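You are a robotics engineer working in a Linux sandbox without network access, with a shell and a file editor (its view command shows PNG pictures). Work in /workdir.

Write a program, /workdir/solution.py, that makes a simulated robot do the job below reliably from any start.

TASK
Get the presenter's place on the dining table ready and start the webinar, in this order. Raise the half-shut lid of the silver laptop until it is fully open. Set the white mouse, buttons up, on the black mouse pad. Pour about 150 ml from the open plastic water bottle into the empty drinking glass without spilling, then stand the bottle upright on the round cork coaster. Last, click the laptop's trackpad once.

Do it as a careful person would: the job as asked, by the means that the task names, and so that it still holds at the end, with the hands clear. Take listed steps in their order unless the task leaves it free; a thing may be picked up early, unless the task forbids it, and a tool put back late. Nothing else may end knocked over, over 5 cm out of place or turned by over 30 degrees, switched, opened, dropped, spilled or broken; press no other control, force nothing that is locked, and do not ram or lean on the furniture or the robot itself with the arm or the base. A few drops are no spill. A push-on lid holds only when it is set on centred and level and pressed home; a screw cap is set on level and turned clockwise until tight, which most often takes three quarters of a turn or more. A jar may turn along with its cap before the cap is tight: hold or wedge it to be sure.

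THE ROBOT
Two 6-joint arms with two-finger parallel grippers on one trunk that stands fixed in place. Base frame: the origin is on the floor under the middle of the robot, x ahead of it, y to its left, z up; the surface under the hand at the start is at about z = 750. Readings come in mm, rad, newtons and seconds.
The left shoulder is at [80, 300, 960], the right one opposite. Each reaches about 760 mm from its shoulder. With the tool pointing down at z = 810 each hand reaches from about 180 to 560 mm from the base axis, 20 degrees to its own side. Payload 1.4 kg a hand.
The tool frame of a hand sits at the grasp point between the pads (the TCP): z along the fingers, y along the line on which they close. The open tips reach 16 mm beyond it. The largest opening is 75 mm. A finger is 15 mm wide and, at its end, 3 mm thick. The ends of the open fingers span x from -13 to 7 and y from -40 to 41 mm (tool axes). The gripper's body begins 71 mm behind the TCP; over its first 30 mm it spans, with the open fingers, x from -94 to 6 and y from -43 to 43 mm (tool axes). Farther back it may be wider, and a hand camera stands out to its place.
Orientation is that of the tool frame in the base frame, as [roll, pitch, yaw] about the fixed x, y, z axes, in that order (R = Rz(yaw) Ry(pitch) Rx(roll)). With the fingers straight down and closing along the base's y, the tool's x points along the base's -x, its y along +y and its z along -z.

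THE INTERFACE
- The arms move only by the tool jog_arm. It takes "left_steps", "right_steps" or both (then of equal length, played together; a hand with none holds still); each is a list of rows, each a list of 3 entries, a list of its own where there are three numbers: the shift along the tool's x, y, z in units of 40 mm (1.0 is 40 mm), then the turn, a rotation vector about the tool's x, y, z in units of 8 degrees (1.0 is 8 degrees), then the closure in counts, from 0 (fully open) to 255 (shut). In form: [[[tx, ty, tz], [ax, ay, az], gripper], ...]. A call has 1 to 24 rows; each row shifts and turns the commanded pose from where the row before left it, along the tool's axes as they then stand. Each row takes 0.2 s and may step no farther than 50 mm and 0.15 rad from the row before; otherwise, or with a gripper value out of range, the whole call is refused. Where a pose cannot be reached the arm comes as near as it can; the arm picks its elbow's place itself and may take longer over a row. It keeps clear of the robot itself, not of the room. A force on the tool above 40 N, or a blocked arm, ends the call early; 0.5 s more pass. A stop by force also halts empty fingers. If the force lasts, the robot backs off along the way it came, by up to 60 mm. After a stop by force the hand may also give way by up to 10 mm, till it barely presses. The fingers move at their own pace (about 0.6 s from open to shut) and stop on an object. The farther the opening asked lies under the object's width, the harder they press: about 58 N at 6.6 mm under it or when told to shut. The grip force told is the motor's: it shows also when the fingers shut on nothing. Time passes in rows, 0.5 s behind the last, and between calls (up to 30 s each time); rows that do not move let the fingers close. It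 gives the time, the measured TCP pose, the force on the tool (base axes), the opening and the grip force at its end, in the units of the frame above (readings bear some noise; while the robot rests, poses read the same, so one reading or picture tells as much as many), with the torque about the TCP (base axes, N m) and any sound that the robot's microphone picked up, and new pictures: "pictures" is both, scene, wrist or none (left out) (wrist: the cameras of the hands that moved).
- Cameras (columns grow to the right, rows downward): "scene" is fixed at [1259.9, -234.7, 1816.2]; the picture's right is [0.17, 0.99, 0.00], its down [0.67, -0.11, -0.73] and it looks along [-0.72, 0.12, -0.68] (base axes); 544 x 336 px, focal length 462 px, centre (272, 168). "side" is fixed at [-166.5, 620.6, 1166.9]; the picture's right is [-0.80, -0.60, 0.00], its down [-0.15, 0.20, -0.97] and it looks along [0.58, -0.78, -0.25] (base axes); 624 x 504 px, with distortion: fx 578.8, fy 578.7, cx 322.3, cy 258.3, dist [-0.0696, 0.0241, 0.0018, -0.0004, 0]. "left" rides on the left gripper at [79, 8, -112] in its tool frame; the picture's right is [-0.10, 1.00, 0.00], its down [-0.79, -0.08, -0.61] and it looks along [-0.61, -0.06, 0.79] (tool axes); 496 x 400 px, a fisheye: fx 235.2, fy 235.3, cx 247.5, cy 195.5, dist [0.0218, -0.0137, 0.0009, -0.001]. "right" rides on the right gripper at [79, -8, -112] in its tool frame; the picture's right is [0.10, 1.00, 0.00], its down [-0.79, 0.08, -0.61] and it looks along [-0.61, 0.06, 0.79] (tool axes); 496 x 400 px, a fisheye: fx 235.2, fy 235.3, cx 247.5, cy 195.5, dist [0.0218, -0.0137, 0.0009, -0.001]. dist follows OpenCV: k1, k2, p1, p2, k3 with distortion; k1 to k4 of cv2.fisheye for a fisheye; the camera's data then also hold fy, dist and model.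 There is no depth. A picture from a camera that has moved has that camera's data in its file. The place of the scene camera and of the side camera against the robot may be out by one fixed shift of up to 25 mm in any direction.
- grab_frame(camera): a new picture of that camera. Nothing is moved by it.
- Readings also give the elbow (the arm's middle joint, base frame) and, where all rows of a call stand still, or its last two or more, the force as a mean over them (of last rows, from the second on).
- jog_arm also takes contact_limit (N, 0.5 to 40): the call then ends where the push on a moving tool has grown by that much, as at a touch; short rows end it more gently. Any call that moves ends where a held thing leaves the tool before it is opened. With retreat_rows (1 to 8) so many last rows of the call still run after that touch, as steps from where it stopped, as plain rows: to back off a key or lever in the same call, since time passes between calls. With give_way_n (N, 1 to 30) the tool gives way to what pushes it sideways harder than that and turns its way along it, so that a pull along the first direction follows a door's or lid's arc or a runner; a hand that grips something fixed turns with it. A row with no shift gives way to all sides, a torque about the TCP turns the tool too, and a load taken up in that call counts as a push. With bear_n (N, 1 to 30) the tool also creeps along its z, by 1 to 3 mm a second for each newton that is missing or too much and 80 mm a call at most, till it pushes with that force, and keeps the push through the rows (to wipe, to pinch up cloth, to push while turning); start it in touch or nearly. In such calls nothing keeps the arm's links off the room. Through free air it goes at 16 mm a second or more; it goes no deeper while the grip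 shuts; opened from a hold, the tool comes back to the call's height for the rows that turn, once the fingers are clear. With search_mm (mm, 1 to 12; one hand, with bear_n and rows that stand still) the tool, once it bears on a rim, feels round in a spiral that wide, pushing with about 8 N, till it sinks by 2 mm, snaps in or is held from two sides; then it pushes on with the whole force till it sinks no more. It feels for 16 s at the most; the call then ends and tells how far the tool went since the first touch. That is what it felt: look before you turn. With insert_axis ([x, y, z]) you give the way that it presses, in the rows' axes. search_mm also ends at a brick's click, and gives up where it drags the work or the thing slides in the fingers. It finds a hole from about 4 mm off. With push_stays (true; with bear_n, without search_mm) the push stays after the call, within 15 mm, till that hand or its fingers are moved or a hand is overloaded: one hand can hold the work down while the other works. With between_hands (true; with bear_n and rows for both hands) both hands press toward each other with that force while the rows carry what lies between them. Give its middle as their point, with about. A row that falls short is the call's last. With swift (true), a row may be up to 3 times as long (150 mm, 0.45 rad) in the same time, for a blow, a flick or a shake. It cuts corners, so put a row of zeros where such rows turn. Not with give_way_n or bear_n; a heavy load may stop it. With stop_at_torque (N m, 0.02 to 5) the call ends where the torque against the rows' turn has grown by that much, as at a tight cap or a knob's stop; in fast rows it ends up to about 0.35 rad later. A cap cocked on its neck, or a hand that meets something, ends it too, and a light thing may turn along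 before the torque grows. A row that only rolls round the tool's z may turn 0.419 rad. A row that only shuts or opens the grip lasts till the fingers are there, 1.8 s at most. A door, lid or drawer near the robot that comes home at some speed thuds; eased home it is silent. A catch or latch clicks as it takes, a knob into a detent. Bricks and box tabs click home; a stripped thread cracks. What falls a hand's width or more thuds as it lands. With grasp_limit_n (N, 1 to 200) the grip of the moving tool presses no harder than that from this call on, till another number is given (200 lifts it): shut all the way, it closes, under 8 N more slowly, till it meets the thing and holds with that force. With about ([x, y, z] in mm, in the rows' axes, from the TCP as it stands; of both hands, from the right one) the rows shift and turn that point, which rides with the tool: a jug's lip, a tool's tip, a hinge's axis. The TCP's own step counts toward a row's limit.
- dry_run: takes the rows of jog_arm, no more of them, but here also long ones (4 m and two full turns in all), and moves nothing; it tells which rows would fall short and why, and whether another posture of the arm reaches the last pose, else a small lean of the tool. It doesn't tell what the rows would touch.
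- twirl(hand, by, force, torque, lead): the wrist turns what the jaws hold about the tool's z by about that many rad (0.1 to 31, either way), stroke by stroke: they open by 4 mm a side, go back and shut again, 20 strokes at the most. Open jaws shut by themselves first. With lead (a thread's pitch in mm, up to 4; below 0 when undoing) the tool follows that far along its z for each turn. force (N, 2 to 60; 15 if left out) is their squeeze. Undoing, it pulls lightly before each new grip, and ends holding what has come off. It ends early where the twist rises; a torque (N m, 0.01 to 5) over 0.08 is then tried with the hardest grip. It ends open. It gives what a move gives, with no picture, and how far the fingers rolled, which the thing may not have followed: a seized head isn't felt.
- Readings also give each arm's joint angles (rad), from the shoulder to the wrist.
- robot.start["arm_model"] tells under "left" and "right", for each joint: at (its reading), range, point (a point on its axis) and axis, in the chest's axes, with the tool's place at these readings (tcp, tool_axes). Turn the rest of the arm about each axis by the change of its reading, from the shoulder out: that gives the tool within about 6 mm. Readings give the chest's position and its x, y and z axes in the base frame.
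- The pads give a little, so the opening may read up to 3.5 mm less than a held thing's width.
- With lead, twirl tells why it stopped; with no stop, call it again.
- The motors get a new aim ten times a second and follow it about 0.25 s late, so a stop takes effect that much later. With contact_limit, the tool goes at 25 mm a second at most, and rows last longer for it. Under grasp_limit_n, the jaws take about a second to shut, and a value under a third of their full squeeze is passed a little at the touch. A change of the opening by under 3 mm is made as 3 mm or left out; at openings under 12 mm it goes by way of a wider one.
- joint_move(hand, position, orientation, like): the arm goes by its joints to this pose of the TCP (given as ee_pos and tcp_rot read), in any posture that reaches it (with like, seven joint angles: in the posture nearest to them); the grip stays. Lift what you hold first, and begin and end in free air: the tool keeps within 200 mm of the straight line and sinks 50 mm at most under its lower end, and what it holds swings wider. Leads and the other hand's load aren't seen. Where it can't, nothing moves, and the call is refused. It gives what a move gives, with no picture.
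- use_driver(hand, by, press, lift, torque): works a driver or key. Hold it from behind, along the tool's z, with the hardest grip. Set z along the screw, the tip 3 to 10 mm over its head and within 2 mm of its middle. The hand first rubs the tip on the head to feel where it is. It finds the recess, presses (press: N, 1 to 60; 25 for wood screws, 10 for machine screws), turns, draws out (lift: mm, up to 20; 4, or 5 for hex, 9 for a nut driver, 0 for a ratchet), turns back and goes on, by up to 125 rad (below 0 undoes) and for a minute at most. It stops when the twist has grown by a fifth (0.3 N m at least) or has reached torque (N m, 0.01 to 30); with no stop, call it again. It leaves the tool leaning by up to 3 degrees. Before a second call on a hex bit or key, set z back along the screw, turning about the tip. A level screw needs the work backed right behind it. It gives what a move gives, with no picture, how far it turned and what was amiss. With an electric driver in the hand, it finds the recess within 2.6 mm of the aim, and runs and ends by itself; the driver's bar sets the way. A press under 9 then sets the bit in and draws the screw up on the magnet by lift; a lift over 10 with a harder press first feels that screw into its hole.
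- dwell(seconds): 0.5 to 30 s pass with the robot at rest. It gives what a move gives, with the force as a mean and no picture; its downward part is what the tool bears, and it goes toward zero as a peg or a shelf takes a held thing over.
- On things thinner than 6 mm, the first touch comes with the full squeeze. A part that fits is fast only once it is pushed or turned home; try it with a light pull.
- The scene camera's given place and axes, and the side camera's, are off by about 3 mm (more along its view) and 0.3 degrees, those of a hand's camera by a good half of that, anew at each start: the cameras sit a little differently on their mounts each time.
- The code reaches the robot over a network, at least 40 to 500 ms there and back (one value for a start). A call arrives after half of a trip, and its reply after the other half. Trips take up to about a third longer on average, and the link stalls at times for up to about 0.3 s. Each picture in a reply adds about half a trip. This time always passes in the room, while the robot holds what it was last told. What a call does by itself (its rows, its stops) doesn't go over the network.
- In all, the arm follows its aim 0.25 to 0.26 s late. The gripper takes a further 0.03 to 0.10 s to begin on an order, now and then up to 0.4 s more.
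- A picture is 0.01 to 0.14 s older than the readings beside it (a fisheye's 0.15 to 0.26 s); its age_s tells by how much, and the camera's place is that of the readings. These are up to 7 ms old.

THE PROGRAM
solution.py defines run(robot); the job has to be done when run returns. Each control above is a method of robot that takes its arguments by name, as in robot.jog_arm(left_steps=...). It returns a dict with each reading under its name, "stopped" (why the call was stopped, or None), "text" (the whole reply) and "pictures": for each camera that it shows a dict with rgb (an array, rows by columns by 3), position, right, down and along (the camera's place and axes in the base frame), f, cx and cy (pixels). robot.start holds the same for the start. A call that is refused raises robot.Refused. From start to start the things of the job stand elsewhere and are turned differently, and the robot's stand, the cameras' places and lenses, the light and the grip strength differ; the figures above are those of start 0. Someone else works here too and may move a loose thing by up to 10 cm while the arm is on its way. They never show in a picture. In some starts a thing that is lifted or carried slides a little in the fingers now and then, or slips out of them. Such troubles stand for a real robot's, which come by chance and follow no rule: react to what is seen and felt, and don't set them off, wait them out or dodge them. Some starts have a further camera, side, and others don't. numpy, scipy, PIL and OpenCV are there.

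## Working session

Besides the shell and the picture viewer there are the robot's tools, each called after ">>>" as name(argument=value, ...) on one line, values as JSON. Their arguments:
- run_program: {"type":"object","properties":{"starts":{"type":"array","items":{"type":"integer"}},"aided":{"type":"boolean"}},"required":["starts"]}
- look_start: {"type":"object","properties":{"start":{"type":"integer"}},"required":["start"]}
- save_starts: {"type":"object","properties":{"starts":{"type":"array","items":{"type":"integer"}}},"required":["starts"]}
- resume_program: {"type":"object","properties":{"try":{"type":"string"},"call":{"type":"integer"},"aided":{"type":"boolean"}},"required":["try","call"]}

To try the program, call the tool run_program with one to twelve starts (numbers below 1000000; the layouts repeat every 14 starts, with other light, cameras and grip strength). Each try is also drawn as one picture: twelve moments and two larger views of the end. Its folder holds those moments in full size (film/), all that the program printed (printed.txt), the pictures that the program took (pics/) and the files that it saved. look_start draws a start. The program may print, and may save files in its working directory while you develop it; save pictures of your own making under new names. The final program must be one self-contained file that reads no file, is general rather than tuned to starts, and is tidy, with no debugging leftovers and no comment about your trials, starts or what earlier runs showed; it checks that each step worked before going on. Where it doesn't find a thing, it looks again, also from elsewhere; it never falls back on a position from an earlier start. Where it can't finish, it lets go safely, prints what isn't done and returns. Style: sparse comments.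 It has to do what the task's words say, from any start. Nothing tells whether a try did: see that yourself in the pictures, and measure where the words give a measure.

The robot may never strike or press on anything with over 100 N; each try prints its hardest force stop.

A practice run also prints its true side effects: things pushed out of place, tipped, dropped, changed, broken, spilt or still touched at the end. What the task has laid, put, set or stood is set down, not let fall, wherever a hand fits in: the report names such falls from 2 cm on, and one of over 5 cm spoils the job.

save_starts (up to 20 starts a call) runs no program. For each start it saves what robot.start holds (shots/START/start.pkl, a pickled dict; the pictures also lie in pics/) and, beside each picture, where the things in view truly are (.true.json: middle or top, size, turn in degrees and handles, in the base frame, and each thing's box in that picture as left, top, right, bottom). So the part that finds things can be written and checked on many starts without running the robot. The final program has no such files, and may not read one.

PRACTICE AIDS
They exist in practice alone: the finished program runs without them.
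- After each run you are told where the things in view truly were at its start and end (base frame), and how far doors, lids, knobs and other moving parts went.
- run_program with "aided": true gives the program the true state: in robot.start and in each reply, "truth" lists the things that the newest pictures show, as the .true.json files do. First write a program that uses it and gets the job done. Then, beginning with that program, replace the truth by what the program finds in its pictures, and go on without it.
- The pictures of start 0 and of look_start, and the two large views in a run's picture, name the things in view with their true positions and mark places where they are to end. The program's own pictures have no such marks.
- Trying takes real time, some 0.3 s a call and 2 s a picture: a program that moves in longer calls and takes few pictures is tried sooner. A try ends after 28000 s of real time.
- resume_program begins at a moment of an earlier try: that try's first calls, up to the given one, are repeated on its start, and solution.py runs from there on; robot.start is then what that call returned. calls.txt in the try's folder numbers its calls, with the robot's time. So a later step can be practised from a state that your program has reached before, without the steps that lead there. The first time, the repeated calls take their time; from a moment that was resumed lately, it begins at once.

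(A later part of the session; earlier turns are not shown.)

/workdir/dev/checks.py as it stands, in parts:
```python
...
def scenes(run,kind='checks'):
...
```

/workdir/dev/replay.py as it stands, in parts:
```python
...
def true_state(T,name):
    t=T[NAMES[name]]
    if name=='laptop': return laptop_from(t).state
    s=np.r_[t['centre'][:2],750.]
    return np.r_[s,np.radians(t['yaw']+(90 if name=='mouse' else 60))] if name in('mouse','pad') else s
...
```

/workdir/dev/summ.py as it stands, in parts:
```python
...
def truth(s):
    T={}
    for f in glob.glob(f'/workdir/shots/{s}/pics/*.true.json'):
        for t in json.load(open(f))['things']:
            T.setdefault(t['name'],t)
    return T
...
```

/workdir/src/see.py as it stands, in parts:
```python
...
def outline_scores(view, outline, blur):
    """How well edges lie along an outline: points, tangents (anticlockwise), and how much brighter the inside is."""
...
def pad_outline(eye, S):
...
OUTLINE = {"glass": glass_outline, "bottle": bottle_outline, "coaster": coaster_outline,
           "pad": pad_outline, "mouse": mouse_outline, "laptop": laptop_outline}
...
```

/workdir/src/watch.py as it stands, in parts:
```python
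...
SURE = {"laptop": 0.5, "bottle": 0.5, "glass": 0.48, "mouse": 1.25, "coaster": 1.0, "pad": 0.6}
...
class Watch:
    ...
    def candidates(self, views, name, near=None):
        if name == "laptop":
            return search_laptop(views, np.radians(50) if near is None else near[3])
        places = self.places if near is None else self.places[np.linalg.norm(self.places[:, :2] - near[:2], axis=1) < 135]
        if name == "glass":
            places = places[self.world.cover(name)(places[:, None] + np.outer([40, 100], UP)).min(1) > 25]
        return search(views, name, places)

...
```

```bash
cd /workdir && cat src/head.py src/cam.py src/shapes.py src/rig.py
```

```text
"""Readies the presenter's place: opens the laptop, moves the mouse, pours water, clicks the trackpad."""
import collections
import contextlib
import itertools

import cv2
import numpy as np
from scipy import ndimage, optimize, sparse
from scipy.spatial.transform import Rotation
GRIPPER_OUTLINE = {
    "left": [(184, 160), (198, 180), (198, 288), (247, 288), (247, 264), (309, 258), (299, 150), (313, 148),
             (388, 220), (406, 258), (366, 332), (325, 372), (325, 400), (188, 400), (188, 370), (140, 325), (98, 264)],
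    "right": [(180, 150), (196, 150), (186, 260), (248, 266), (248, 292), (293, 292), (295, 180), (306, 162), (318, 166),
              (398, 267), (352, 335), (308, 372), (308, 400), (173, 400), (173, 372), (125, 332), (86, 266), (104, 222)]}


class View:
    """A picture with its camera; R holds the picture's right, down and along as columns."""

    def __init__(self, pic, hand=None, q=None, load=0.0, gap=75.0):
        self.rgb = np.asarray(pic["rgb"])
        self.h, self.w = self.rgb.shape[:2]
        self.pos = np.array(pic["position"], float)
        u, _, vt = np.linalg.svd(np.array([pic["right"], pic["down"], pic["along"]], float).T)
        self.R = u @ vt
        self.f = np.array([pic["f"], pic.get("fy", pic["f"])], float)
        self.c = np.array([pic["cx"], pic["cy"]], float)
        self.fisheye = pic.get("model") == "fisheye"
        self.k = np.zeros(5)
        if pic.get("dist") is not None:
            self.k[:len(pic["dist"])] = pic["dist"]
        if not self.k.any():
            self.c -= 0.5
        self.hand, self.q, self.load = hand, q, load
        self.told = self.pos, self.R
        self.slack, self.edges = np.zeros(6), {}
        self.grey = self.rgb.astype(np.float32).mean(-1)
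        self.free = np.ones((self.h, self.w), np.uint8)
        if hand:
            self.free[:] = 0
            cv2.circle(self.free, (int(self.c[0]), int(self.c[1])), int(1.095 * self.f[0]), 1, -1)
            outline = np.array(GRIPPER_OUTLINE[hand])
            cv2.fillPoly(self.free, [cv2.convexHull(outline) if gap < 59 else outline], 0)

    def _bend(self, t):
        k, s = self.k, t * t
        return t * (1 + s * (k[0] + s * (k[1] + s * (k[2] + s * k[3]))))

    def _distort(self, xy):
        k, x, y = self.k, xy[..., 0], xy[..., 1]
        s = np.minimum(x * x + y * y, 2.0)
        g = 1 + s * (k[0] + s * (k[1] + s * k[4]))
        return np.stack([x * g + 2 * k[2] * x * y + k[3] * (s + 2 * x * x),
                         y * g + k[2] * (s + 2 * y * y) + 2 * k[3] * x * y], -1)

    def pixels(self, d):
        if self.fisheye:
            r = np.maximum(np.hypot(d[..., 0], d[..., 1]), 1e-9)
            t = np.minimum(np.arctan2(r, d[..., 2]), 1.6)
            return d[..., :2] * (self._bend(t) / r)[..., None] * self.f + self.c
        return self._distort(d[..., :2] / np.maximum(d[..., 2:], 1e-3)) * self.f + self.c

    def project(self, p):
        return self.pixels((np.asarray(p, float) - self.pos) @ self.R)

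    def bearings(self, uv):
        xy = (np.asarray(uv, float) - self.c) / self.f
        if self.fisheye:
            r = np.maximum(np.linalg.norm(xy, axis=-1), 1e-9)
            t = r.copy()
            for _ in range(6):
                t = t + r - self._bend(t)
            return np.concatenate([xy * (np.sin(t) / r)[..., None], np.cos(t)[..., None]], -1)
        g = xy.copy()
        for _ in range(6):
            g = g + xy - self._distort(g)
        return unit(np.concatenate([g, np.ones_like(g[..., :1])], -1))

    def rays(self, uv):
        return self.bearings(uv) @ self.R.T

    def on_level(self, uv, z):
        d = self.rays(uv)
        return self.pos + d * ((z - self.pos[2]) / np.minimum(d[..., 2], -1e-6))[..., None]

    def sample(self, image, p, nearest=False):
        """The image's values at the world points p; 0 outside of it."""
        uv = self.project(p).astype(np.float32)
        return lookup(image, uv, nearest)


def lookup(image, uv, nearest=False):
    flat = uv.reshape(-1, 2).astype(np.float32)
    grid = np.concatenate([flat, np.zeros((-len(flat) % 256, 2), np.float32)]).reshape(-1, 256, 2)
    out = cv2.remap(image, grid, None, cv2.INTER_NEAREST if nearest else cv2.INTER_LINEAR)
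    return out.reshape((-1,) + image.shape[2:])[:len(flat)].reshape(uv.shape[:-1] + image.shape[2:])
BOTTLE_Z = np.array([0, 6, 110, 125, 143, 188, 213.0])
BOTTLE_R = np.array([26, 31.5, 32, 31, 29, 12.5, 12.5])
BOTTLE_TOP, LIP_R = 213.0, 11.0
GLASS_TOP, GLASS_R, GLASS_FOOT_R, GLASS_FLOOR = 110.0, 35.0, 30.5, 9.0
COASTER_R, COASTER_TOP = 50.0, 6.0
PAD_HALF, PAD_TOP = np.array([128.0, 90.0]), 4.0
MOUSE_SIZE = np.array([102.0, 58.0, 27.0])
LAPTOP_WIDTH, LAPTOP_DEPTH, LAPTOP_TOP, HINGE_Z = 352.0, 238.0, 16.0, 13.0
LID_OPEN, TRACKPAD_AT = np.radians(105), 186.0
FORK_GAP, FORK_PLAY, MOUSE_GRIP_Z = 44.0, 0.1, 17.0
CAMERA_AT = np.array([79.0, 0.0, -112.0])
LEVELS = np.arange(GLASS_FLOOR, GLASS_TOP - 8, 0.5)


def inner_radius(z):
    return np.interp(z, [0, GLASS_TOP], [GLASS_FOOT_R, GLASS_R]) - 1.8


def millilitres(level):
    return np.pi * inner_radius((level + GLASS_FLOOR) / 2) ** 2 * (level - GLASS_FLOOR) / 1000


class Laptop:
    """Placed by the middle of its hinge; along runs with the hinge, front points to the user."""

    def __init__(self, x, y, yaw, angle):
        self.state = np.array([x, y, yaw, angle])
        self.hinge, self.angle = np.array([x, y, TABLE + HINGE_Z]), angle
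        self.along, self.front = rot(2, yaw).T[:2]

    def lid_axes(self, angle=None):
        """Columns: with the hinge, up the lid, out of its back."""
        return rot(2, self.state[2]) @ rot(0, self.angle if angle is None else angle)

    def front_corners(self):
        return [self.hinge + end * LAPTOP_WIDTH / 2 * self.along + LAPTOP_DEPTH * self.front for end in (-1, 1)]

    def base(self):
        half = np.array([LAPTOP_WIDTH, LAPTOP_DEPTH + 4, LAPTOP_TOP]) / 2
        return box(self.hinge + (half[1] - 4) * self.front + (half[2] - HINGE_Z) * UP, self.lid_axes(0), half)

    def lid(self, angle=None):
        axes = self.lid_axes(angle)
        return box(self.hinge + axes @ [0, LAPTOP_DEPTH / 2 - 5, 6], axes, [LAPTOP_WIDTH / 2, LAPTOP_DEPTH / 2 + 5, 4])


def cylinder(centre, radius, top, bottom=0.0):
    def distance(p):
        a = np.hypot(p[..., 0] - centre[0], p[..., 1] - centre[1]) - radius
        b = np.maximum(p[..., 2] - top, bottom - p[..., 2])
        return np.hypot(np.maximum(a, 0), np.maximum(b, 0)) + np.minimum(np.maximum(a, b), 0)
    return distance


def box(centre, axes, half):
    def distance(p):
        d = np.abs((p - centre) @ axes) - half
        return np.linalg.norm(np.maximum(d, 0), axis=-1) + np.minimum(d.max(-1), 0)
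    return distance


def balls(centres, radii):
    def distance(p):
        square = (p ** 2).sum(-1)[..., None] - 2 * p @ centres.T + (centres ** 2).sum(-1)
        return (np.sqrt(np.maximum(square, 0)) - radii).min(-1)
    return distance


def hand_balls(hand, gap):
    """Spheres (x, y, z, radius) that cover a gripper and its camera, in tool axes."""
    finger = [(3, 2, 12, 4), (-2, 3, -2, 8), (-4, 5, -20, 11), (-22, 4, -24, 9), (-6, 10, -40, 13), (-32, 7, -42, 12),
              (-7, 14, -58, 13), (-33, 12, -60, 14), (-60, 10, -62, 13), (-84, 8, -66, 13)]
    parts = [(x, s * (gap / 2 + y), z, r) for x, y, z, r in finger for s in (-1, 1)]
    parts += [(x, y, -80, 17) for x in (-9, -44, -79) for y in (-32, 0, 32)]
    parts += [(-44, 0, z, 33) for z in (-112, -142, -172)]
    parts += [(x, -8 * SIDE[hand], -125, 9) for x in (0, 22, 44)] + [(82, -8 * SIDE[hand], -119, 24)]
    return np.array(parts, float)


def bottle_grip(pitch, height, depth):
    """The bottle's foot and axis in tool axes, for fingers that dip by pitch, hold it at height and reach depth past its axis."""
    axis = tool_axes(0, pitch).T @ UP
    return np.array([0, 0, -depth]) - height * axis, axis


def bottle_balls(grip):
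    foot, axis = bottle_grip(*grip)
    side = unit(np.cross(axis, [0, 1, 0]))
    ring = [foot + 10 * axis + 22 * (np.cos(a) * side + np.sin(a) * np.cross(axis, side)) for a in np.arange(8) * np.pi / 4]
    stack = [(32, 32), (58, 33), (84, 33), (110, 33), (136, 32), (160, 26), (180, 18), (194, 17), (204, 14)]
    return np.array([np.r_[p, 10] for p in ring] + [np.r_[foot + h * axis, r] for h, r in stack])
STILL = [0.0, 0.0, 0.0]
SERVO_STIFFNESS = np.array([80.0, 80, 80, 10, 10, 10])


class Trouble(Exception):
    """A step that could not be done."""


    """Something moved or slipped, so the step has to be planned anew."""


class Rig:
    """Moves the arms in true coordinates, making up for their errors."""

    def __init__(self, robot):
        self.robot, self.read = robot, robot.start
        self.cal = Calibration({hand: self.motors(hand) for hand in SIDE})
        self.aim = {hand: self.told(hand) for hand in SIDE}
        self.grip = dict.fromkeys(SIDE, 0)
        self.load = dict.fromkeys(SIDE, 0.0)
        self.adrift = set(SIDE)
        self.slack = {name: np.zeros(6) for name in self.read["pictures"]}

    def told(self, hand):
        return np.array(self.read[hand + "_ee_pos"]), Rotation.from_euler("xyz", self.read[hand + "_tcp_rot"]).as_matrix()

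    def motors(self, hand):
        return from_reading(hand, self.read[hand + "_joint angles"])

    def pose(self, hand):
        p0, R0 = fk(hand, self.motors(hand))
        p, R = self.cal.arm[hand].pose(self.motors(hand), self.load[hand], self.slack[hand])
        return p + self.told(hand)[0] - p0, R

    def joints(self, hand):
        return ik(hand, *self.pose(hand))[0]

    def gap(self, hand):
        return self.read[hand + "_finger_gap"]

    def wrap(self, name, pic):
        if name in SIDE:
            return View(pic, name, self.motors(name), self.load[name], self.gap(name))
        return View(pic)

    def snap(self, name):
        view = self.wrap(name, self.robot.grab_frame(camera=name)["pictures"][name])
        view.slack = self.slack[name]
        self.cal.place(view)
        return view

    def look(self, name):
        """A new picture; that of a hand also tells where the hand truly is."""
        view = self.snap(name)
        if view.hand:
            view.slack = np.zeros(6)
            self.cal.register(view)
            self.slack[name] = view.slack
        return view

    def jog(self, hand, poses, rest=0, **options):
        """Sends the motors' poses as rows; gives why the call stopped, or None."""
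        self.anchor(hand)
        rows, (p0, R0) = [], self.aim[hand]
        for p, R in poses:
            rows.append([(R0.T @ (p - p0) / 40).tolist(), (logm(R0.T @ R) / np.radians(8)).tolist(), self.grip[hand]])
            p0, R0 = p, R
        rows += [[STILL, STILL, self.grip[hand]]] * rest
        try:
            self.read = self.robot.jog_arm(**{hand + "_steps": rows}, **options)
            stopped = "the arm fell short" if "out of reach" in self.read["text"] else self.read["stopped"]
        except self.robot.Refused as reason:
            stopped = str(reason)
        self.aim[hand] = p0, R0
        if stopped:
            self.aim[hand] = fk(hand, self.command(hand, self.joints(hand)))
            self.adrift.add(hand)
        return stopped

    def anchor(self, hand):
        """After a stop the robot's own aim is unknown; a joint move on the spot sets it anew."""
        if hand in self.adrift:
            p, R = self.aim[hand]
            with contextlib.suppress(self.robot.Refused):
                self.read = self.robot.joint_move(hand=hand, position=p.tolist(), like=to_reading(hand, self.motors(hand)),
                                                  orientation=Rotation.from_matrix(R).as_euler("xyz").tolist())
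                self.adrift.discard(hand)

    def command(self, hand, q):
        arm = self.cal.arm[hand]
        p, R = fk(hand, q)
        q = ik(hand, p - arm.shift(), R)[0]
        return np.clip(q - arm.bend(q, self.load[hand]) - self.slack[hand] - self.load[hand] * droop(hand, q), Q_LO, Q_HI)

    def trim(self, hand, q):
        return ik(hand, *self.aim[hand])[0] - self.command(hand, q)

    def lag(self, hand):
        return ik(hand, *self.told(hand))[0] - ik(hand, *self.aim[hand])[0]

    def weigh(self, hand):
        """The load in kg, by how far the soft joints hang below their aim."""
        by_kg = droop(hand, self.motors(hand))
        return by_kg @ self.lag(hand) / (by_kg @ by_kg)

    def glide(self, hand, path, speed=170.0, turn=0.55, ease=False, keep_trim=False, rest=1):
        """Follows a path of true joint angles at so many mm and rad a second."""
        path = densify(path)
        P, R = fk(hand, path)
        took = np.maximum(np.linalg.norm(np.diff(P, axis=0), axis=1) / speed, np.abs(np.diff(path, axis=0)).max(1) / (1.3 * turn))
        took = np.maximum(took, np.linalg.norm(logm(np.swapaxes(R[:-1], 1, 2) @ R[1:]), axis=1) / turn)
        clock = np.r_[0, np.cumsum(took + 1e-9)]
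        trim = self.trim(hand, path[0])
        rows = max(int(np.ceil(clock[-1] / 0.2 * (1.5 if ease else 1))), 2 if ease else 1, int(np.abs(trim).max() / 0.02) + 1)
        calls = int(np.ceil(rows / (24 - rest)))
        for k in range(calls):
            s = np.linspace(0, 1, int(np.ceil(rows / calls)) + 1)[1:]
            s = (k + (s * s * (3 - 2 * s) if ease else s)) / calls
            Q = np.stack([np.interp(s * clock[-1], clock, c) for c in path.T], -1)
            Q = [self.command(hand, q) + trim * (1 if keep_trim else 1 - t) for q, t in zip(Q, s)]
            stopped = self.jog(hand, zip(*fk(hand, np.clip(Q, Q_LO, Q_HI))), rest if k == calls - 1 else 0)
            if stopped:
                break
        return stopped

    def settle(self, hand, p, R, tolerance=1.2, tries=4):
        """Nudges the aim till the tool truly is at the pose; friction holds the joints back."""
        goal = ik(hand, p, R)[0]
        for _ in range(tries):
            here, axes = self.pose(hand)
            if np.linalg.norm(here - p) + 60 * np.linalg.norm(logm(axes.T @ R)) < tolerance + 0.5:
                break
            q = ik(hand, *self.aim[hand])[0] + 0.85 * np.clip(goal - self.joints(hand), -0.03, 0.03)
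            if self.jog(hand, [fk(hand, np.clip(q, Q_LO, Q_HI))], 1):
                break
        return np.linalg.norm(self.pose(hand)[0] - p)

    def fingers(self, hand, opening, **options):
        self.grip[hand] = int(np.clip(255 * (1 - opening / 75), 0, 255))
        self.jog(hand, [], 3, **options)
        return self.gap(hand)


def droop(hand, q):
    return (gravity_torque(hand, q, 1.0) - gravity_torque(hand, q, 0.0)) / SERVO_STIFFNESS


def densify(path, step=0.03):
    path = np.asarray(path, float)
    parts = [np.linspace(a, b, int(np.abs(b - a).max() / step) + 2)[1:] for a, b in zip(path[:-1], path[1:])]
    return np.concatenate([path[:1]] + parts)


def straight(hand, start, end, step=10.0):
    """Joint angles along a straight move between two poses, and their least distance to a limit."""
    turn = logm(start[1].T @ end[1])
    s = np.linspace(0, 1, int(max(np.linalg.norm(end[0] - start[0]), 150 * np.linalg.norm(turn)) / step) + 2)[:, None]
    q, margin = ik(hand, start[0] + s * (end[0] - start[0]), start[1] @ expm(s * turn))
    return q, margin.min()
```

```bash
cd /workdir && cat src/plan.py; for f in dev/checks.py dev/mkchecks.py dev/f1.py dev/f2.py dev/g2.py dev/b3.py dev/build.sh dev/logwrap.py; do echo "## $f"; cat $f; done
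```

```text
def bottle_pose(grip, foot, heading):
    """The tool's pose that stands the held bottle upright on foot."""
    R = tool_axes(heading, grip[0])
    return foot - R @ bottle_grip(*grip)[0], R


def pour_poses(grip, glass, toward, spin, tilts):
    """The tool's poses that hold the lip over the glass while the bottle leans by tilts."""
    tilts = np.atleast_1d(tilts)
    ahead = rot(2, toward)[:, 0]
    lean = rot(2, toward) @ rot(1, tilts) @ rot(2, -toward)
    back = np.interp(tilts, np.radians([0, 30, 55]), [85, 45, 12])
    height = np.maximum(np.interp(tilts, np.radians([30, 60, 85]), [55, 30, 24]) + GLASS_TOP,
                        28 + BOTTLE_TOP * np.cos(tilts) + 21 * np.sin(tilts))
    lip = np.r_[glass[:2], TABLE] - back[:, None] * ahead + height[:, None] * UP
    p, R = bottle_pose(grip, -BOTTLE_TOP * UP - LIP_R * ahead, toward + spin)
    return lip + lean @ p, lean @ R


def rate(world, hand, poses, **options):
    """How comfortably a run of poses fits: by the clearance in mm and the distance to the joints' limits."""
    Q, margin = ik(hand, *poses)
    if margin.min() < 0.04 or (len(Q) > 1 and np.abs(np.diff(Q, axis=0)).max() > 0.6):
        return -100.0
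    room = world.clearance(hand, Q, **options).min()
    return min(room, 25, 120 * margin.min()) + 0.05 * min(room, 60) + 5 * min(margin.min(), 0.5)


def approach_poses(pose, lift):
    p, R = pose
    way = 85 * unit(-R[:, 2] + lift * UP) if lift < 2 else 120 * UP - 15 * R[:, 2]
    return p + np.linspace(1, 0, 6)[:, None] * way, np.repeat(R[None], 6, 0)


def rank_stands(world, hand, grip, foot, skip):
    """Headings and ways of approach for an open hand round a bottle that stands at foot, best first."""
    out = foot - arm_base(hand)
    found = []
    for turn, lift in itertools.product(np.radians(np.arange(-100, 101, 10)), (0, 0.6, 2)):
        heading = np.arctan2(out[1], out[0]) + turn
        poses = approach_poses(bottle_pose(grip, foot, heading), lift)
        found.append((rate(world, hand, poses, skip=skip, gap=75, held=np.zeros((0, 4))) - abs(turn) - 1.5 * lift, heading, lift))
    return sorted(found, reverse=True)


def rank_pours(world, hand, grip):
    tilts = np.radians(np.arange(0, 111, 10))
    found = []
    for toward, side, skew in itertools.product(np.radians(np.arange(0, 360, 15)), (-1, 1), np.radians([-60, -45, -30, -15, 0, 15, 30])):
        spin = side * (np.pi / 2 + skew)
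        poses = pour_poses(grip, world.at["glass"], toward, spin, tilts)
        score = rate(world, hand, poses, skip=("bottle",), gap=62, held=bottle_balls(grip), slack={"glass": 12})
        found.append((score - 8 * abs(skew), toward, spin))
    return sorted(found, reverse=True)


def fork_poses(laptop, fork, angles, back=0.0):
    """The tool's poses with a corner of the lid between the parted fingers."""
    end, slant, flip = fork
    inward, across = -np.array([end * np.cos(slant), np.sin(slant), 0]), flip * UP
    at = np.array([end * (LAPTOP_WIDTH / 2 - 28), LAPTOP_DEPTH - 28, 6]) - np.multiply.outer(back, inward)
    axes = laptop.lid_axes(np.atleast_1d(angles))
    p = laptop.hinge + (axes @ at[..., None])[..., 0]
    return p, np.broadcast_to(axes @ np.stack([np.cross(across, inward), across, inward], -1), (len(p), 3, 3))


def fork_angle(laptop, p):
    return np.arctan2((p - laptop.hinge)[2], (p - laptop.hinge) @ laptop.front) - np.arctan2(6, LAPTOP_DEPTH - 28)


def rank_forks(world, hand):
    laptop, way, found = world.laptop, np.linspace(0, 110, 5), []
    for fork in itertools.product((-1, 1), np.radians(np.arange(-15, 91, 15)), (-1, 1)):
        stages = [fork_poses(laptop, fork, np.linspace(laptop.angle, LID_OPEN + 0.2, 10)),
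                  fork_poses(laptop, fork, laptop.angle, way), fork_poses(laptop, fork, LID_OPEN, way)]
        found.append((min(rate(world, hand, poses, skip=("lid",), gap=FORK_GAP) for poses in stages) - 2 * abs(fork[1] - 0.3), fork))
    return sorted(found, reverse=True)


def mouse_pose(place, hold):
    """Fingers across a mouse that lies at place (x, y, z, heading); hold: end, lean along and across, shift along."""
    end, lean, cant, shift = hold
    turn = rot(2, place[3] + end)
    return place[:3] + turn @ [shift, 0, MOUSE_GRIP_Z + 25 * abs(cant)], turn @ rot(0, cant) @ tool_axes(0, np.pi / 2 - lean)


def mouse_balls(hold):
    p, R = mouse_pose(np.zeros(4), hold)
    return np.array([np.r_[([x, y, 14] - p) @ R, 15] for x in (-36, -12, 12, 36) for y in (-14, 14)])


def from_above(pose, height=100.0):
    way = unit(UP - pose[1][:, 2])
    return pose[0] + np.linspace(height, 0, 5)[:, None] * way, np.repeat(pose[1][None], 5, 0)


def rate_mouse(world, hand, place, hold):
    return rate(world, hand, from_above(mouse_pose(place, hold)), skip=("mouse",), gap=70, slack={"table": 25})


def rank_mouse_puts(world, hand, goal, hold, roll):
    places = [np.r_[goal, heading] for heading in np.radians(np.arange(0, 360, 15))]
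    scores = [rate_mouse(world, hand, place, hold) - 0.5 * abs(ik(hand, *mouse_pose(place, hold))[0][5] - roll) for place in places]
    return sorted(zip(scores, places), key=lambda f: -f[0])


def rank_mouse_holds(world, hand, goal):
    picks = []
    for hold in itertools.product((0, np.pi), np.radians(np.arange(-27, 46, 9)), np.radians([0, -8, 8]), (0, -12, 12, -24, 24)):
        picks.append((rate_mouse(world, hand, world.at["mouse"], hold) - 6 * abs(hold[1]) - 35 * abs(hold[2]) - 0.17 * abs(hold[3]), hold))
    found = []
    for score, hold in sorted(picks, reverse=True)[:8]:
        put = rank_mouse_puts(world, hand, goal, hold, ik(hand, *mouse_pose(world.at["mouse"], hold))[0][5])[0][0]
        found.append((min(score, put + 10) + 0.05 * put, hold))
    return sorted(found, reverse=True)


def press_poses(hand, spot, axes, millimetres, kilos=0.0):
    """The tool's poses on the line along which the soft arm gives way to an upward push on the shut fingertips.

    Aims beyond the spot on this line press straight down, so the tips do not skid."""
    corners = np.array([[x, y, 15.5] for x in (-5, 7) for y in (-3, 3)]) @ axes.T
    q = ik(hand, spot - corners[corners[:, 2] < corners[:, 2].min() + 1].mean(0), axes)[0]
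    by_kg = droop(hand, q)
    mm_per_kg = np.linalg.norm(fk(hand, q + by_kg / 2)[0] - fk(hand, q - by_kg / 2)[0])
    return fk(hand, q + np.outer(kilos - np.array(millimetres) / mm_per_kg, by_kg))


def rank_presses(world, hand):
    """Flat fingers rate best: they bounce least."""
    laptop, found = world.laptop, []
    for off in (0, -20, 20):
        spot = laptop.hinge + TRACKPAD_AT * laptop.front + off * laptop.along + (LAPTOP_TOP - HINGE_Z) * UP
        out = spot - arm_base(hand)
        for turn, pitch, roll in itertools.product(*map(np.radians, ([-15, 0, 15], range(33, 70, 3), [0, -30, 30, -60, 60]))):
            axes = tool_axes(np.arctan2(out[1], out[0]) + turn, pitch, roll)
            if ik(hand, spot - 15 * axes[:, 2], axes)[1] > 0.1:
                poses = press_poses(hand, spot, axes, [70, 35, 0])
                centres, radii = world.spheres(hand, ik(hand, *poses)[0][2:], 0)
                heel = (laptop.base()(centres[0]) - radii)[np.linalg.norm(centres[0] - spot, axis=1) > 45].min()
                score = rate(world, hand, poses, skip=("laptop",), gap=0, slack={"table": 10})
                found.append((score + 2 * min(heel, 10) - 30 * pitch - 0.15 * abs(off) - 6 * abs(turn) - 2 * abs(roll), spot, axes))
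    return sorted(found, key=lambda f: -f[0])
## dev/checks.py
exec(open('/workdir/dev/replay.py').read())
class FakeRig:
    def joints(s,h): return s.c['joints'][h]
    def gap(s,h): return s.c['gap'][h]
    def look(s,name): return s.views[name]
def scenes(run,kind='checks'):
    out,places=pickle.load(open(f'/workdir/cache/{kind}_{run}.pkl','rb'))
    for c in out:
        rig=FakeRig();rig.c=c;V=[]
        for d in c['views']:
            v=View.__new__(View);v.__dict__.update(d);v.edges={};v.grey=v.rgb.astype(np.float32).mean(-1);V.append(v)
        rig.views={v.hand or f'f{k}':v for k,v in enumerate(V)};rig.slack=dict.fromkeys(rig.views)
        w=World(rig);w.at.update({k:v.copy() for k,v in c['at'].items()});w.held=c['held'];watch=Watch(w);watch.places=places
        yield c,V,watch
## dev/mkchecks.py
# replays runs through their own solution.py and caches the pictures of every check / find
import sys
exec(open('/workdir/dev/replay.py').read())
for run in sys.argv[1:]:
    G={};exec(open(f'/workdir/runs/{run}/solution.py').read().split('import pickle as _pickle')[0],G)
    robot=Replay(run);job=G['Job'](robot);out=[];finds=[];T={}
    look=job.rig.look;recent=[]
    def spy(name):
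        v=look(name);recent.append(v);return v
    job.rig.look=spy
    def record(views,at,**k):
        for n,_,r in robot.log: T.update(tr(r))
        return dict(call=len(robot.log)-1,at=at,T=dict(T),views=[dict(v.__dict__,grey=None,edges={}) for v in views],held=dict(job.world.held),
                    joints={h:job.rig.joints(h) for h in SIDE},gap={h:job.rig.gap(h) for h in SIDE},**k)
    check,find=job.watch.check,job.watch.find
    def spy2(*needed):
        at={k:v.copy() for k,v in job.at.items()};recent.clear()
        try: return check(*needed)
        finally: out.append(record(recent,at,needed=needed))
    def spy3(views,name,*a,**k):
        if not finds or finds[-1]['call']!=len(robot.log)-1: finds.append(record(views,{k:v.copy() for k,v in job.at.items()},name=name))
        return find(views,name,*a,**k)
    job.watch.check=spy2;job.watch.find=spy3
    try: job.work()
    except BaseException as e: print(run,'ended',repr(e)[:80])
    pickle.dump((out,job.watch.places),open(f'/workdir/cache/checks_{run}.pkl','wb'));pickle.dump((finds,job.watch.places),open(f'/workdir/cache/finds_{run}.pkl','wb'));print(run,len(out),len(finds),len(robot.log),len(robot.old),flush=True)
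## dev/f1.py
# survey: candidates' scores per thing (per view and relative to SURE)
exec(open('/workdir/dev/checks.py').read())
for run in sys.argv[2:]:
    c,V,watch=next(scenes(run,'finds'));T=truth(int(run.split('start')[1])%14);o=[]
    for name in sys.argv[1].split(','):
        t=true_state(T,name);F=watch.candidates(V,name);k=SURE[name]*np.sqrt(len(V))
        good=[s for st,s in F if np.linalg.norm(st[:2]-t[:2])<15];bad=[(s,st) for st,s in F if np.linalg.norm(st[:2]-t[:2])>=25]
        tr_=refine(V,name,t)[1]
        o.append(f'{name[:3]} {max(good+[0])/k:.2f}({tr_/k:.2f})/'+(f'{bad[0][0]/k:.2f}' if bad else '-')+(str(bad[0][1][:2].round()) if bad and bad[0][0]>0.6*tr_ else ''))
        if name in SURE and good: watch.at[name]=F[0][0]
    print(run,len(V),' '.join(o),flush=True)
## dev/f2.py
exec(open('/workdir/dev/checks.py').read())
ims=[]
for run in sys.argv[1:]:
    c,V,watch=next(scenes(run,'finds'));T=truth(int(run.split('start')[1])%14);o=[]
    t=true_state(T,'pad');F=watch.candidates(V,'pad')
    for st,s in [refine(V,'pad',t)]+[f for f in F if np.linalg.norm(f[0][:2]-t[:2])>25][:3]:
        per=np.array([outline_scores(v,pad_outline(v.pos,st[None]),0.7)[0] for v in V]);pts=pad_outline(None,st[None])[0][0]
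        seen=np.array([v.sample(v.free,pts,True)>0 for v in V]);m=per.sum(0)/np.maximum(seen.sum(0),1)
        inner=st[:3]+(pts[:48]-st[:3])*np.array([.3,.55,.8])[:,None,None];outer=st[:3]+(pts[:48]-st[:3])*1.2
        g=lambda P:np.nanmedian([np.where(v.sample(v.free,P,True)>0,np.log(v.sample(v.grey,P)+5)-np.log(5+np.percentile(v.sample(v.grey,GRID[::6,::6])[v.sample(v.free,GRID[::6,::6],True)>0],25)),np.nan) for v in V],0)
        gi,go=g(inner),g(outer)
        o.append(f'{s/2.4:.2f} q25 {np.percentile(m,25):.2f} q50 {np.median(m):.2f} in {np.nanmedian(gi):.2f} out {np.nanmean(go):.2f}')
    print(run[-3:],' | '.join(o),flush=True)
## dev/g2.py
exec(open('/workdir/dev/gauge.py').read().split("if __name__")[0])
for run in sorted(os.path.basename(p) for p in glob.glob('runs/02[056]_*')):
    if not os.path.exists(f'runs/{run}/notes.pkl'): continue
    for V,glass in pours(run):
        g=Gauge(V[0],glass,GLASS_FLOOR);tilt=45;rate=0;out=[];then=V[0].t;lev=9
        try:
          for v in V[1:]:
            tilt+=np.clip(0.045*(60.8-lev-3*rate),0.1,1.5) if g.wet else 2
            l=g.update(v);rate=max(l-lev,0)/max(v.t-then,.1);then=v.t;lev=l;s=surface_scores(v,V[0],glass)
            if g.wet: out.append((tilt,l,s[np.searchsorted(LEVELS,l)],LEVELS[s.argmax()],s[np.abs(LEVELS-l)>6].max()))
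        except Again: pass
        if not out: print(run,'dry');continue
        o=np.array(out);t0=o[0,0]
        print(run[:3],run[9:],f'on {t0:.0f} n{len(o)} L@+0,2,4,6,8,10:',np.interp(t0+np.arange(0,11,2),o[:,0],o[:,1]).round().astype(int),f'end +{o[-1,0]-t0:.1f} {o[-1,1]} step {np.diff(o[:,1]).max():.0f} sc min {o[:,2].min():.1f} last {o[-1,2]:.1f} other {o[:,4].max():.1f}',[(a[1],a[3]) for a in o.tolist() if abs(a[1]-a[3])>5])
## dev/b3.py
exec(open('/workdir/dev/checks.py').read())
import collections
rng=np.random.default_rng(0);stat=collections.Counter()
for run in sys.argv[1:]:
    for c,V,watch in scenes(run):
        for name in watch.at:
            t=true_state(c['T'],name)
            if np.linalg.norm(c['at'][name][:2]-t[:2])>12: watch.at[name]=t
        base={k:v.copy() for k,v in watch.at.items()}
        lid=true_state(c['T'],'laptop')[3]
        try: watch.check(*c['needed']);stat['quiet']+=1
        except Again as e: print(run[-2:],c['call'],c['needed'],'ALARM',e,np.degrees([base['laptop'][3],watch.at['laptop'][3],lid]).round(),flush=True)
        for name in ('glass',rng.choice(['bottle','mouse','coaster'])):
            if name not in base: continue
            watch.at.clear();watch.at.update({k:v.copy() for k,v in base.items()});watch.lost=set();watch.at['laptop'][3]=lid
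            e=base[name].copy();e[:2]+=rng.uniform(40,100)*level_unit(np.array(rng.uniform(0,7)))[:2]
            if any(np.linalg.norm(e[:2]-base[o][:2])<70 for o in('glass','bottle') if o!=name and o in base) or watch.world.cover(name)(e[:3]+[0,0,50])<30 or watch.world.laptop.base()(e[:3])<30: continue
            watch.at[name]=e;keep=dict(SURE)
            sure=SURE[name]*np.sqrt(len(V));s=watch.track(V,name,sure)
            if s.score>max(.65*s.due,.8*sure): o='found' if np.linalg.norm(s.state[:2]-base[name][:2])<10 else 'WRONG'
            elif name in('glass','bottle') and s.score<.65*s.due and s.due>1.5*DUE[name]: o='lost'
            else: o='missed'
            stat[str(name),o]+=1
            if o in('WRONG','missed') and name in('glass','bottle'): print('  ',run[-2:],c['call'],name,o,round(s.score/sure,2),round(s.score/s.due,2),round(s.due/DUE[name],1),(s.state-base[name])[:2].round(),flush=True)
print(sorted(stat.items(),key=str))
## dev/build.sh
#!/bin/bash
# usage: build.sh [exp file]   (no argument: logged build; "final": plain build)
cd /workdir; : > solution.py; first=1
for f in $(cat src/ORDER); do [ -f src/$f.py ] || continue; [ $first = 1 ] || printf '\n\n' >> solution.py; first=0; cat src/$f.py >> solution.py; done
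if [ "$1" != final ]; then [ -n "$1" ] && cat $1 >> solution.py; cat dev/logwrap.py >> solution.py; fi
python3 -m py_compile solution.py && wc -l solution.py
## dev/logwrap.py


import pickle as _pickle, traceback as _tb, time as _time
np.set_printoptions(precision=1,suppress=True,linewidth=200)
_NAMES={'glass':'drinking glass','bottle':'water bottle','coaster':'cork coaster','pad':'mouse pad','mouse':'computer mouse','laptop':'laptop lid'}
class _Log:
    def __init__(self, robot):
        self._r=robot; self.start=robot.start; self.Refused=robot.Refused; self.notes=[]; self.T={}; self.trace=[]
        self.log=[('start',None,self.start)]
    def __getattr__(self,name):
        f=getattr(self._r,name)
        def call(**k):
            r=f(**k); self.log.append((name,k,r))
            self.T.update({t['name']:t for t in r.get('truth') or []})
            if r.get('heard'): self.say('HEARD',r['heard'])
            if r.get('stopped'): self.say('STOP',r['stopped'][:100])
            return r
        return call
    def say(self,*a): self.trace.append(f'{len(self.log)-1} '+' '.join(str(x) for x in a))
    def errs(self,at):
        out=[]
        for n,s in at.items():
            t=self.T.get(_NAMES[n])
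            if t is None: out.append(f'{n[:3]} {s[:2].round()}');continue
            d=s[:2]-np.array(t['pivot' if n=='laptop' else 'centre'][:2])
            out.append(f'{n[:3]} {d[0]:.0f},{d[1]:.0f}'+(f' {np.degrees(s[3]):.1f}/{t["now"]}' if n=='laptop' else ''))
        return '; '.join(out)
_L=None
def _wrap(cls,name,show):
    f=getattr(cls,name)
    def g(self,*a,**k):
        t0=_time.process_time()
        try: r=f(self,*a,**k)
        except Exception as e:
            _L.say(name,'!!',type(e).__name__,str(e)[:80],show(self,a,None) if name=='check' else '');raise
        _L.say(name,show(self,a,r),f'[{_time.process_time()-t0:.0f}s]');return r
    setattr(cls,name,g)
_fmt=lambda x:str([np.round(y,2).tolist() if not isinstance(y,str) else y for y in x if not (isinstance(y,np.ndarray) and y.ndim>1)])
_wrap(Watch,'check',lambda s,a,r:f'{a} '+_L.errs(s.at))
_wrap(Watch,'survey',lambda s,a,r:f'{s.lost} '+_L.errs(s.at))
_wrap(Watch,'seek',lambda s,a,r:f'{a} '+_L.errs(s.at))
_wrap(Job,'choose',lambda s,a,r:a[0].__name__+_fmt(r))
_wrap(Job,'plan_bottle',lambda s,a,r:_fmt(r))
_wrap(Job,'reach',lambda s,a,r:f'{a[:2]} err {s.rig.pose(a[0])[0]-a[2]()[0][-1]}')
_wrap(Job,'take',lambda s,a,r:f'{a[:2]} gap {s.width} weigh {s.rig.weigh(a[0]):.2f} z {s.rig.pose(a[0])[0][2]:.0f} {_L.T.get(_NAMES[a[1]],{}).get("foot_top_z")}')
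_wrap(Job,'carry',lambda s,a,r:f'err {s.rig.pose(s.hand)[0]-a[0]}')
_wrap(Job,'set_down',lambda s,a,r:f'{a[0]}')
def _grip(s,a,r):
    p,R=s.rig.pose(s.hand);foot,axis=bottle_grip(*s.grip);t=_L.T.get('water bottle')
    return f'{np.degrees(s.grip[0]):.1f} {np.array(s.grip[1:])} tilt {np.degrees(np.arccos((R@axis)[2])):.1f} load {s.rig.load[s.hand]:.2f}'+(f' true {t["tilt"]} err {p+R@(foot+106.5*axis)-t["centre"]}' if t else '')
_wrap(Job,'sight_grip',_grip)
_wrap(Job,'plan_pour',lambda s,a,r:f'{np.degrees(r[:2])} cost {r[2][0][0]:.1f} eye {(lambda p,R:p+R@CAMERA_AT)(*fk(other_hand(s.hand),r[2][0][1]))-s.at["glass"]}')
def _gauge(s,a,r):
    v=a[0];_L.notes.append(('gauge',len(_L.log)-1,v.pos,v.R,s.glass,s.before.pos,s.before.R))
    return f'{r} wet {s.wet} t {_L.log[-2][2].get("time_s")} tilt {_L.T.get("water bottle",{}).get("tilt")}'
_wrap(Gauge,'update',_gauge)
for _n in ('open_lid','move_mouse','pour','stand_bottle','click','put_aside'): _wrap(Job,_n,lambda s,a,r:f'END t={s.rig.read["time_s"]}')
def _try(f):
    def g(self):
        try: f(self)
        except (Trouble,Again): raise
        except Exception: print(_tb.format_exc()[-1200:]);raise
    return g
Job.work,Job.finish=_try(Job.work),_try(Job.finish)
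_run=run
def run(robot):
    global _L
    L=_L=_Log(robot)
    try: _run(L)
    except Exception: print(_tb.format_exc()[-900:])
    finally:
        _pickle.dump(L.log,open('log.pkl','wb')); _pickle.dump(L.notes,open('notes.pkl','wb')); open('trace.txt','w').write('\n'.join(L.trace)+'\n')
```

```bash
cd /workdir && export OMP_NUM_THREADS=1 OPENBLAS_NUM_THREADS=1 && cat dev/replay.py | head -50; cat > dev/f3.py <<'E'
exec(open('/workdir/dev/checks.py').read())
for run in sys.argv[1:]:
    c,V,watch=next(scenes(run,'finds'));T=truth(int(run.split('start')[1])%14);o=[]
    t=true_state(T,'pad');F=watch.candidates(V,'pad')
    for st,s in F:
        per=np.array([outline_scores(v,pad_outline(v.pos,st[None]),0.7)[0] for v in V]).sum(0)
        o.append(('T' if np.linalg.norm(st[:2]-t[:2])<15 else ' ')+f'{s:.1f} {np.median(per):.1f} {np.sort(per)[:len(per)*2//3].mean():.1f} {np.sort(per)[:len(per)//2].mean():.1f}')
    print(run[-3:],len(V),' | '.join(o),flush=True)
E
R=$(ls runs | grep -E '^02[56]_start'); echo $R | tr ' ' '\n' | xargs -P2 -n9 python3 dev/f3.py
```

```text
# replays a run offline through the current solution.py; usage: exec then replay(run)
exec(open('/workdir/dev/lib.py').read())
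class Replay:
    class Refused(Exception): pass
    def __init__(s,run):
        s.old=pickle.load(open(f'/workdir/runs/{run}/log.pkl','rb'));s.start=s.old[0][2];s.log=[s.old[0]];s.notes=[]
    def __getattr__(s,name):
        def call(**k):
            s.log.append(s.old[len(s.log)]);assert s.log[-1][0]==name,(len(s.log),name);return s.log[-1][2]
        return call
def aims(run):
    log=pickle.load(open(f'/workdir/runs/{run}/log.pkl','rb'));r=log[0][2];out=[]
    told=lambda r,h:(np.array(r[h+'_ee_pos']),Rotation.from_euler('xyz',r[h+'_tcp_rot']).as_matrix())
    A={h:told(r,h) for h in SIDE}
    for n,(name,k,r) in enumerate(log):
        if name=='joint_move': A[k['hand']]=(np.array(k['position']),Rotation.from_euler('xyz',k['orientation']).as_matrix())
        if name!='jog_arm':continue
        for h in SIDE:
            if h+'_steps' in k:
                p,R=A[h]
                for t,w,_ in k[h+'_steps']: p=p+R@np.array(t)*40;R=R@expm(np.array(w)*np.radians(8))
                A[h]=(p,R) if not r['stopped'] else told(r,h)
                out.append((n,h,(p,R),told(r,h),r,k))
    return out
def tr(r): return {t['name']:t for t in (r.get('truth') or [])}
def homes(V): return {v.hand:v.q for v in V[:4] if v.hand}
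def calibrated(run,nsurvey=15):
    V=load_views(run);cal=Calibration(homes(V));cal.survey(V[:nsurvey] if V[3].name=='side' else V[:nsurvey-1]);n=nsurvey if V[3].name=='side' else nsurvey-1
    for v in V[n:]: cal.register(v)
    return V,cal
RUNS=sorted([os.path.basename(p) for p in glob.glob('/workdir/runs/00[89]_start*')],key=lambda r:int(r.split('start')[1]))
def cached(run):
    f=f'/workdir/cache/{run}.pkl'
    if not os.path.exists(f):
        V,cal=calibrated(run)
        try: notes=dict((c,n) for n,c in pickle.load(open(f'/workdir/runs/{run}/notes.pkl','rb')))
        except Exception: notes={}
        T={}
        for v in V:
            v.note=notes.get(v.call);T=dict(T,**{t['name']:t for t in v.truth or []});v.T=T;v.reading={k:x for k,x in v.reading.items() if k not in('pictures','truth')}
        pickle.dump(([dict(v.__dict__,grey=None) for v in V],cal.x,cal.grain,cal.known),open(f,'wb'))
    D,x,grain,known=pickle.load(open(f,'rb'));V=[]
    for d in D:
        v=View.__new__(View);v.__dict__.update(d);v.edges={};v.grey=v.rgb.astype(np.float32).mean(-1);V.append(v)
    cal=Calibration(homes(V));cal.x[:]=x;cal.grain,cal.known=grain,known
    return V,cal
def upright(v,c,size=(150,170),px=0.5,gamma=0.7):
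    c=np.array(c,float);d=unit(c-v.pos);r=unit(np.cross(d,UP));u=np.cross(r,d)
    a,b=np.meshgrid(np.arange(-size[0]/2,size[0]/2,px),np.arange(size[1]/2,-size[1]/2,-px))
    uv=v.project(c+a[...,None]*r+b[...,None]*u).astype(np.float32)
t43 16 T6.4 5.3 3.1 2.1 |  3.9 2.2 0.9 -0.1 |  3.8 1.7 0.4 -0.2 |  3.2 1.4 0.2 -0.5
101 16 T6.0 5.3 3.3 2.5 |  3.3 1.4 0.4 -0.2 |  3.1 1.0 -0.1 -0.6 |  2.7 1.0 0.3 -0.2
t44 16 T5.0 4.0 2.8 2.1 |  4.6 2.5 0.7 -0.0 |  4.2 1.7 0.8 0.4 |  3.5 2.1 0.7 0.0
102 16 T6.2 5.3 3.6 2.6 |  3.6 1.5 0.6 0.1 |  3.4 1.3 0.2 -0.4 |  3.2 1.0 0.3 -0.1
103 16 T6.6 5.6 3.8 2.7 |  4.3 3.1 1.3 0.5 |  3.5 1.0 -0.1 -0.7 |  3.3 1.2 0.3 -0.2
t46 16 T6.4 7.3 3.8 2.5 |  3.7 1.9 0.6 0.1 |  3.5 1.2 0.2 -0.4 |  3.5 1.3 0.1 -0.4
104 16 T5.5 5.1 3.2 2.3 |  4.3 1.0 0.3 -0.2 |  3.9 1.1 0.1 -0.4 |  3.3 1.3 0.2 -0.2
t56 16 T5.9 5.3 3.6 2.7 |  4.1 1.1 0.1 -0.4 |  3.6 1.6 0.5 0.1 |  3.5 0.9 -0.1 -0.6
105 16 T6.4 5.3 3.6 2.5 |  4.3 1.8 0.7 0.1 |  3.9 1.1 0.3 -0.2 |  3.5 0.7 -0.1 -0.5
t59 16 T5.9 4.5 3.4 2.8 |  4.3 2.9 1.1 0.1 |  3.4 1.9 0.8 0.2 |  2.8 1.0 0.3 -0.0
106 16 T5.5 4.4 3.1 2.2 |  4.7 2.2 1.0 0.4 |  4.4 2.0 0.7 0.1 |  3.3 0.8 0.0 -0.5
t61 16 T6.7 6.0 3.7 2.6 |  3.2 0.7 -0.2 -0.6 |  3.0 1.0 0.1 -0.4 |  3.0 1.5 0.4 -0.0
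t64 16 T5.8 5.1 3.4 2.7 |  4.7 2.3 0.9 0.2 |  4.4 1.6 0.7 0.0 |  3.6 0.9 0.2 -0.2
107 16 T6.5 5.8 4.1 3.1 |  4.2 3.3 1.4 0.5 |  3.7 1.6 0.4 -0.3 |  3.3 0.7 0.2 -0.2
t66 16 T6.0 5.2 3.1 2.0 |  4.1 2.7 0.9 0.0 |  3.8 1.7 0.7 0.3 |  2.8 1.0 -0.0 -0.5
108 16 T5.4 4.5 3.0 2.1 |  4.1 1.6 0.8 0.2 |  4.1 2.8 1.3 0.5 |  3.0 1.1 -0.0 -0.5
100 16  4.9 2.6 0.9 0.1 | T4.7 3.6 2.7 2.1 |  4.3 1.8 0.9 0.4 |  3.6 2.0 0.8 0.3
109 16 T6.0 5.4 3.8 3.1 |  4.3 1.5 0.2 -0.3 |  3.1 0.8 -0.2 -0.6 |  3.0 1.0 -0.0 -0.6
```

```bash
cd /workdir && export OMP_NUM_THREADS=1 OPENBLAS_NUM_THREADS=1 && cat > dev/f4.py <<'E'
exec(open('/workdir/dev/checks.py').read())
for run in sys.argv[1:]:
    c,V,watch=next(scenes(run,'finds'));T=truth(int(run.split('start')[1])%14);o=[]
    for name in SURE:
        t=true_state(T,name);F=watch.candidates(V,name);g=[];b=[]
        for st,s in F:
            per=np.sort(np.array([outline_scores(v,OUTLINE[name](v.pos,st[None]),0.7)[0] for v in V]).sum(0))
            d=np.linalg.norm(st[:2]-t[:2])
            (g if d<15 else b if d>25 else []).append(np.array([s,per[:len(per)*2//3].mean()])/4)
        if g: watch.at[name]=t
        g,b=np.max(g+[[0,0]],0),np.max(b+[[0,0]],0)
        o.append(f'{name[:3]} {g[0]:.2f}/{b[0]:.2f} {g[1]:.2f}/{b[1]:.2f}')
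    print(run[-3:],' | '.join(o),flush=True)
E
R=$(ls runs | grep -E '^02[56]_start'); echo $R | tr ' ' '\n' | xargs -P2 -n9 python3 dev/f4.py
```

```text
101 lap 1.66/0.95 1.00/0.24 | bot 1.72/0.55 1.11/0.03 | gla 1.22/0.38 0.81/0.14 | mou 4.80/2.36 4.02/1.48 | coa 4.93/1.64 4.71/1.02 | pad 1.51/0.83 0.84/0.09
t43 lap 1.74/0.92 1.11/0.14 | bot 1.34/0.54 0.78/0.02 | gla 1.15/0.40 0.60/0.07 | mou 6.08/3.65 5.12/3.22 | coa 5.53/2.13 5.21/1.66 | pad 1.59/0.97 0.78/0.23
102 lap 1.62/0.92 1.03/0.18 | bot 1.58/0.52 0.97/0.08 | gla 1.09/0.35 0.75/0.15 | mou 5.64/2.10 4.84/0.90 | coa 4.48/1.82 4.11/1.31 | pad 1.54/0.89 0.91/0.16
t44 lap 1.46/0.79 0.84/0.13 | bot 1.95/0.42 1.29/0.08 | gla 0.88/0.33 0.52/0.11 | mou 4.44/2.19 3.62/1.19 | coa 4.99/1.54 4.81/0.82 | pad 1.25/1.14 0.69/0.21
103 lap 1.50/0.83 0.82/0.08 | bot 1.50/0.59 0.80/0.10 | gla 1.31/0.37 0.94/0.11 | mou 5.57/2.50 5.27/1.51 | coa 4.57/1.77 4.44/1.38 | pad 1.65/0.88 0.96/0.08
t46 lap 1.54/0.86 0.90/0.09 | bot 1.61/0.57 0.91/0.13 | gla 1.21/0.38 0.80/0.14 | mou 5.38/2.51 4.73/0.68 | coa 4.55/1.89 4.16/1.38 | pad 1.60/0.93 0.95/0.16
104 lap 1.66/0.95 1.04/0.16 | bot 1.53/0.55 1.02/0.01 | gla 1.35/0.36 0.91/0.12 | mou 5.10/2.27 4.40/1.50 | coa 4.20/1.63 3.65/1.19 | pad 1.37/1.08 0.79/0.07
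t56 lap 1.46/0.88 0.85/0.14 | bot 1.50/0.48 0.90/0.07 | gla 1.07/0.34 0.74/0.15 | mou 4.83/2.82 4.01/1.50 | coa 4.55/1.68 4.35/1.10 | pad 1.47/1.03 0.89/0.13
105 lap 1.39/0.82 0.76/0.10 | bot 1.31/0.56 0.71/0.09 | gla 1.18/0.45 0.69/0.14 | mou 6.00/2.42 5.69/1.66 | coa 5.87/2.13 5.62/1.82 | pad 1.60/1.07 0.89/0.17
t59 lap 1.68/0.90 1.04/0.17 | bot 1.94/0.51 1.36/0.08 | gla 1.07/0.36 0.67/0.12 | mou 4.65/2.32 3.88/1.47 | coa 5.10/1.69 4.88/0.89 | pad 1.46/0.85 0.86/0.21
106 lap 1.52/0.88 0.89/0.15 | bot 1.41/0.56 0.85/0.03 | gla 1.21/0.37 0.81/0.16 | mou 4.74/2.24 3.94/1.37 | coa 5.32/1.66 4.98/1.05 | pad 1.37/1.17 0.77/0.24
t61 lap 1.48/0.88 0.72/0.10 | bot 1.74/0.61 1.04/0.10 | gla 1.41/0.36 1.01/0.12 | mou 5.38/2.10 5.01/1.11 | coa 4.64/1.77 4.51/1.35 | pad 1.67/0.81 0.93/0.10
107 lap 1.55/0.94 0.85/0.14 | bot 1.39/0.47 0.75/0.00 | gla 1.13/0.35 0.75/0.09 | mou 5.90/3.31 5.25/2.43 | coa 6.13/2.51 5.51/1.95 | pad 1.62/1.05 1.03/0.36
t64 lap 1.68/0.86 1.09/0.12 | bot 1.33/0.50 0.77/0.02 | gla 1.16/0.29 0.74/0.13 | mou 4.61/2.13 3.87/1.24 | coa 5.10/1.66 4.70/1.17 | pad 1.45/1.16 0.86/0.22
108 lap 1.48/0.87 0.78/0.12 | bot 1.69/0.51 1.02/0.06 | gla 1.20/0.42 0.82/0.06 | mou 5.92/2.60 5.45/1.66 | coa 6.28/1.68 6.09/1.26 | pad 1.35/1.03 0.74/0.20
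t66 lap 1.54/0.88 0.85/0.15 | bot 1.89/0.57 1.19/0.07 | gla 1.30/0.44 0.87/0.14 | mou 5.81/2.92 5.21/1.84 | coa 6.28/1.48 6.09/1.05 | pad 1.51/0.95 0.79/0.19
109 lap 1.75/0.91 1.14/0.17 | bot 1.50/0.55 0.82/0.08 | gla 1.34/0.33 0.94/0.15 | mou 5.57/2.78 4.86/1.49 | coa 4.83/1.77 4.62/1.13 | pad 1.50/1.07 0.95/0.06
100 lap 1.46/0.77 0.83/0.12 | bot 1.87/0.40 1.27/0.08 | gla 0.82/0.35 0.56/0.11 | mou 3.81/2.16 3.00/1.20 | coa 4.81/1.67 4.66/0.66 | pad 1.18/1.23 0.66/0.23
```

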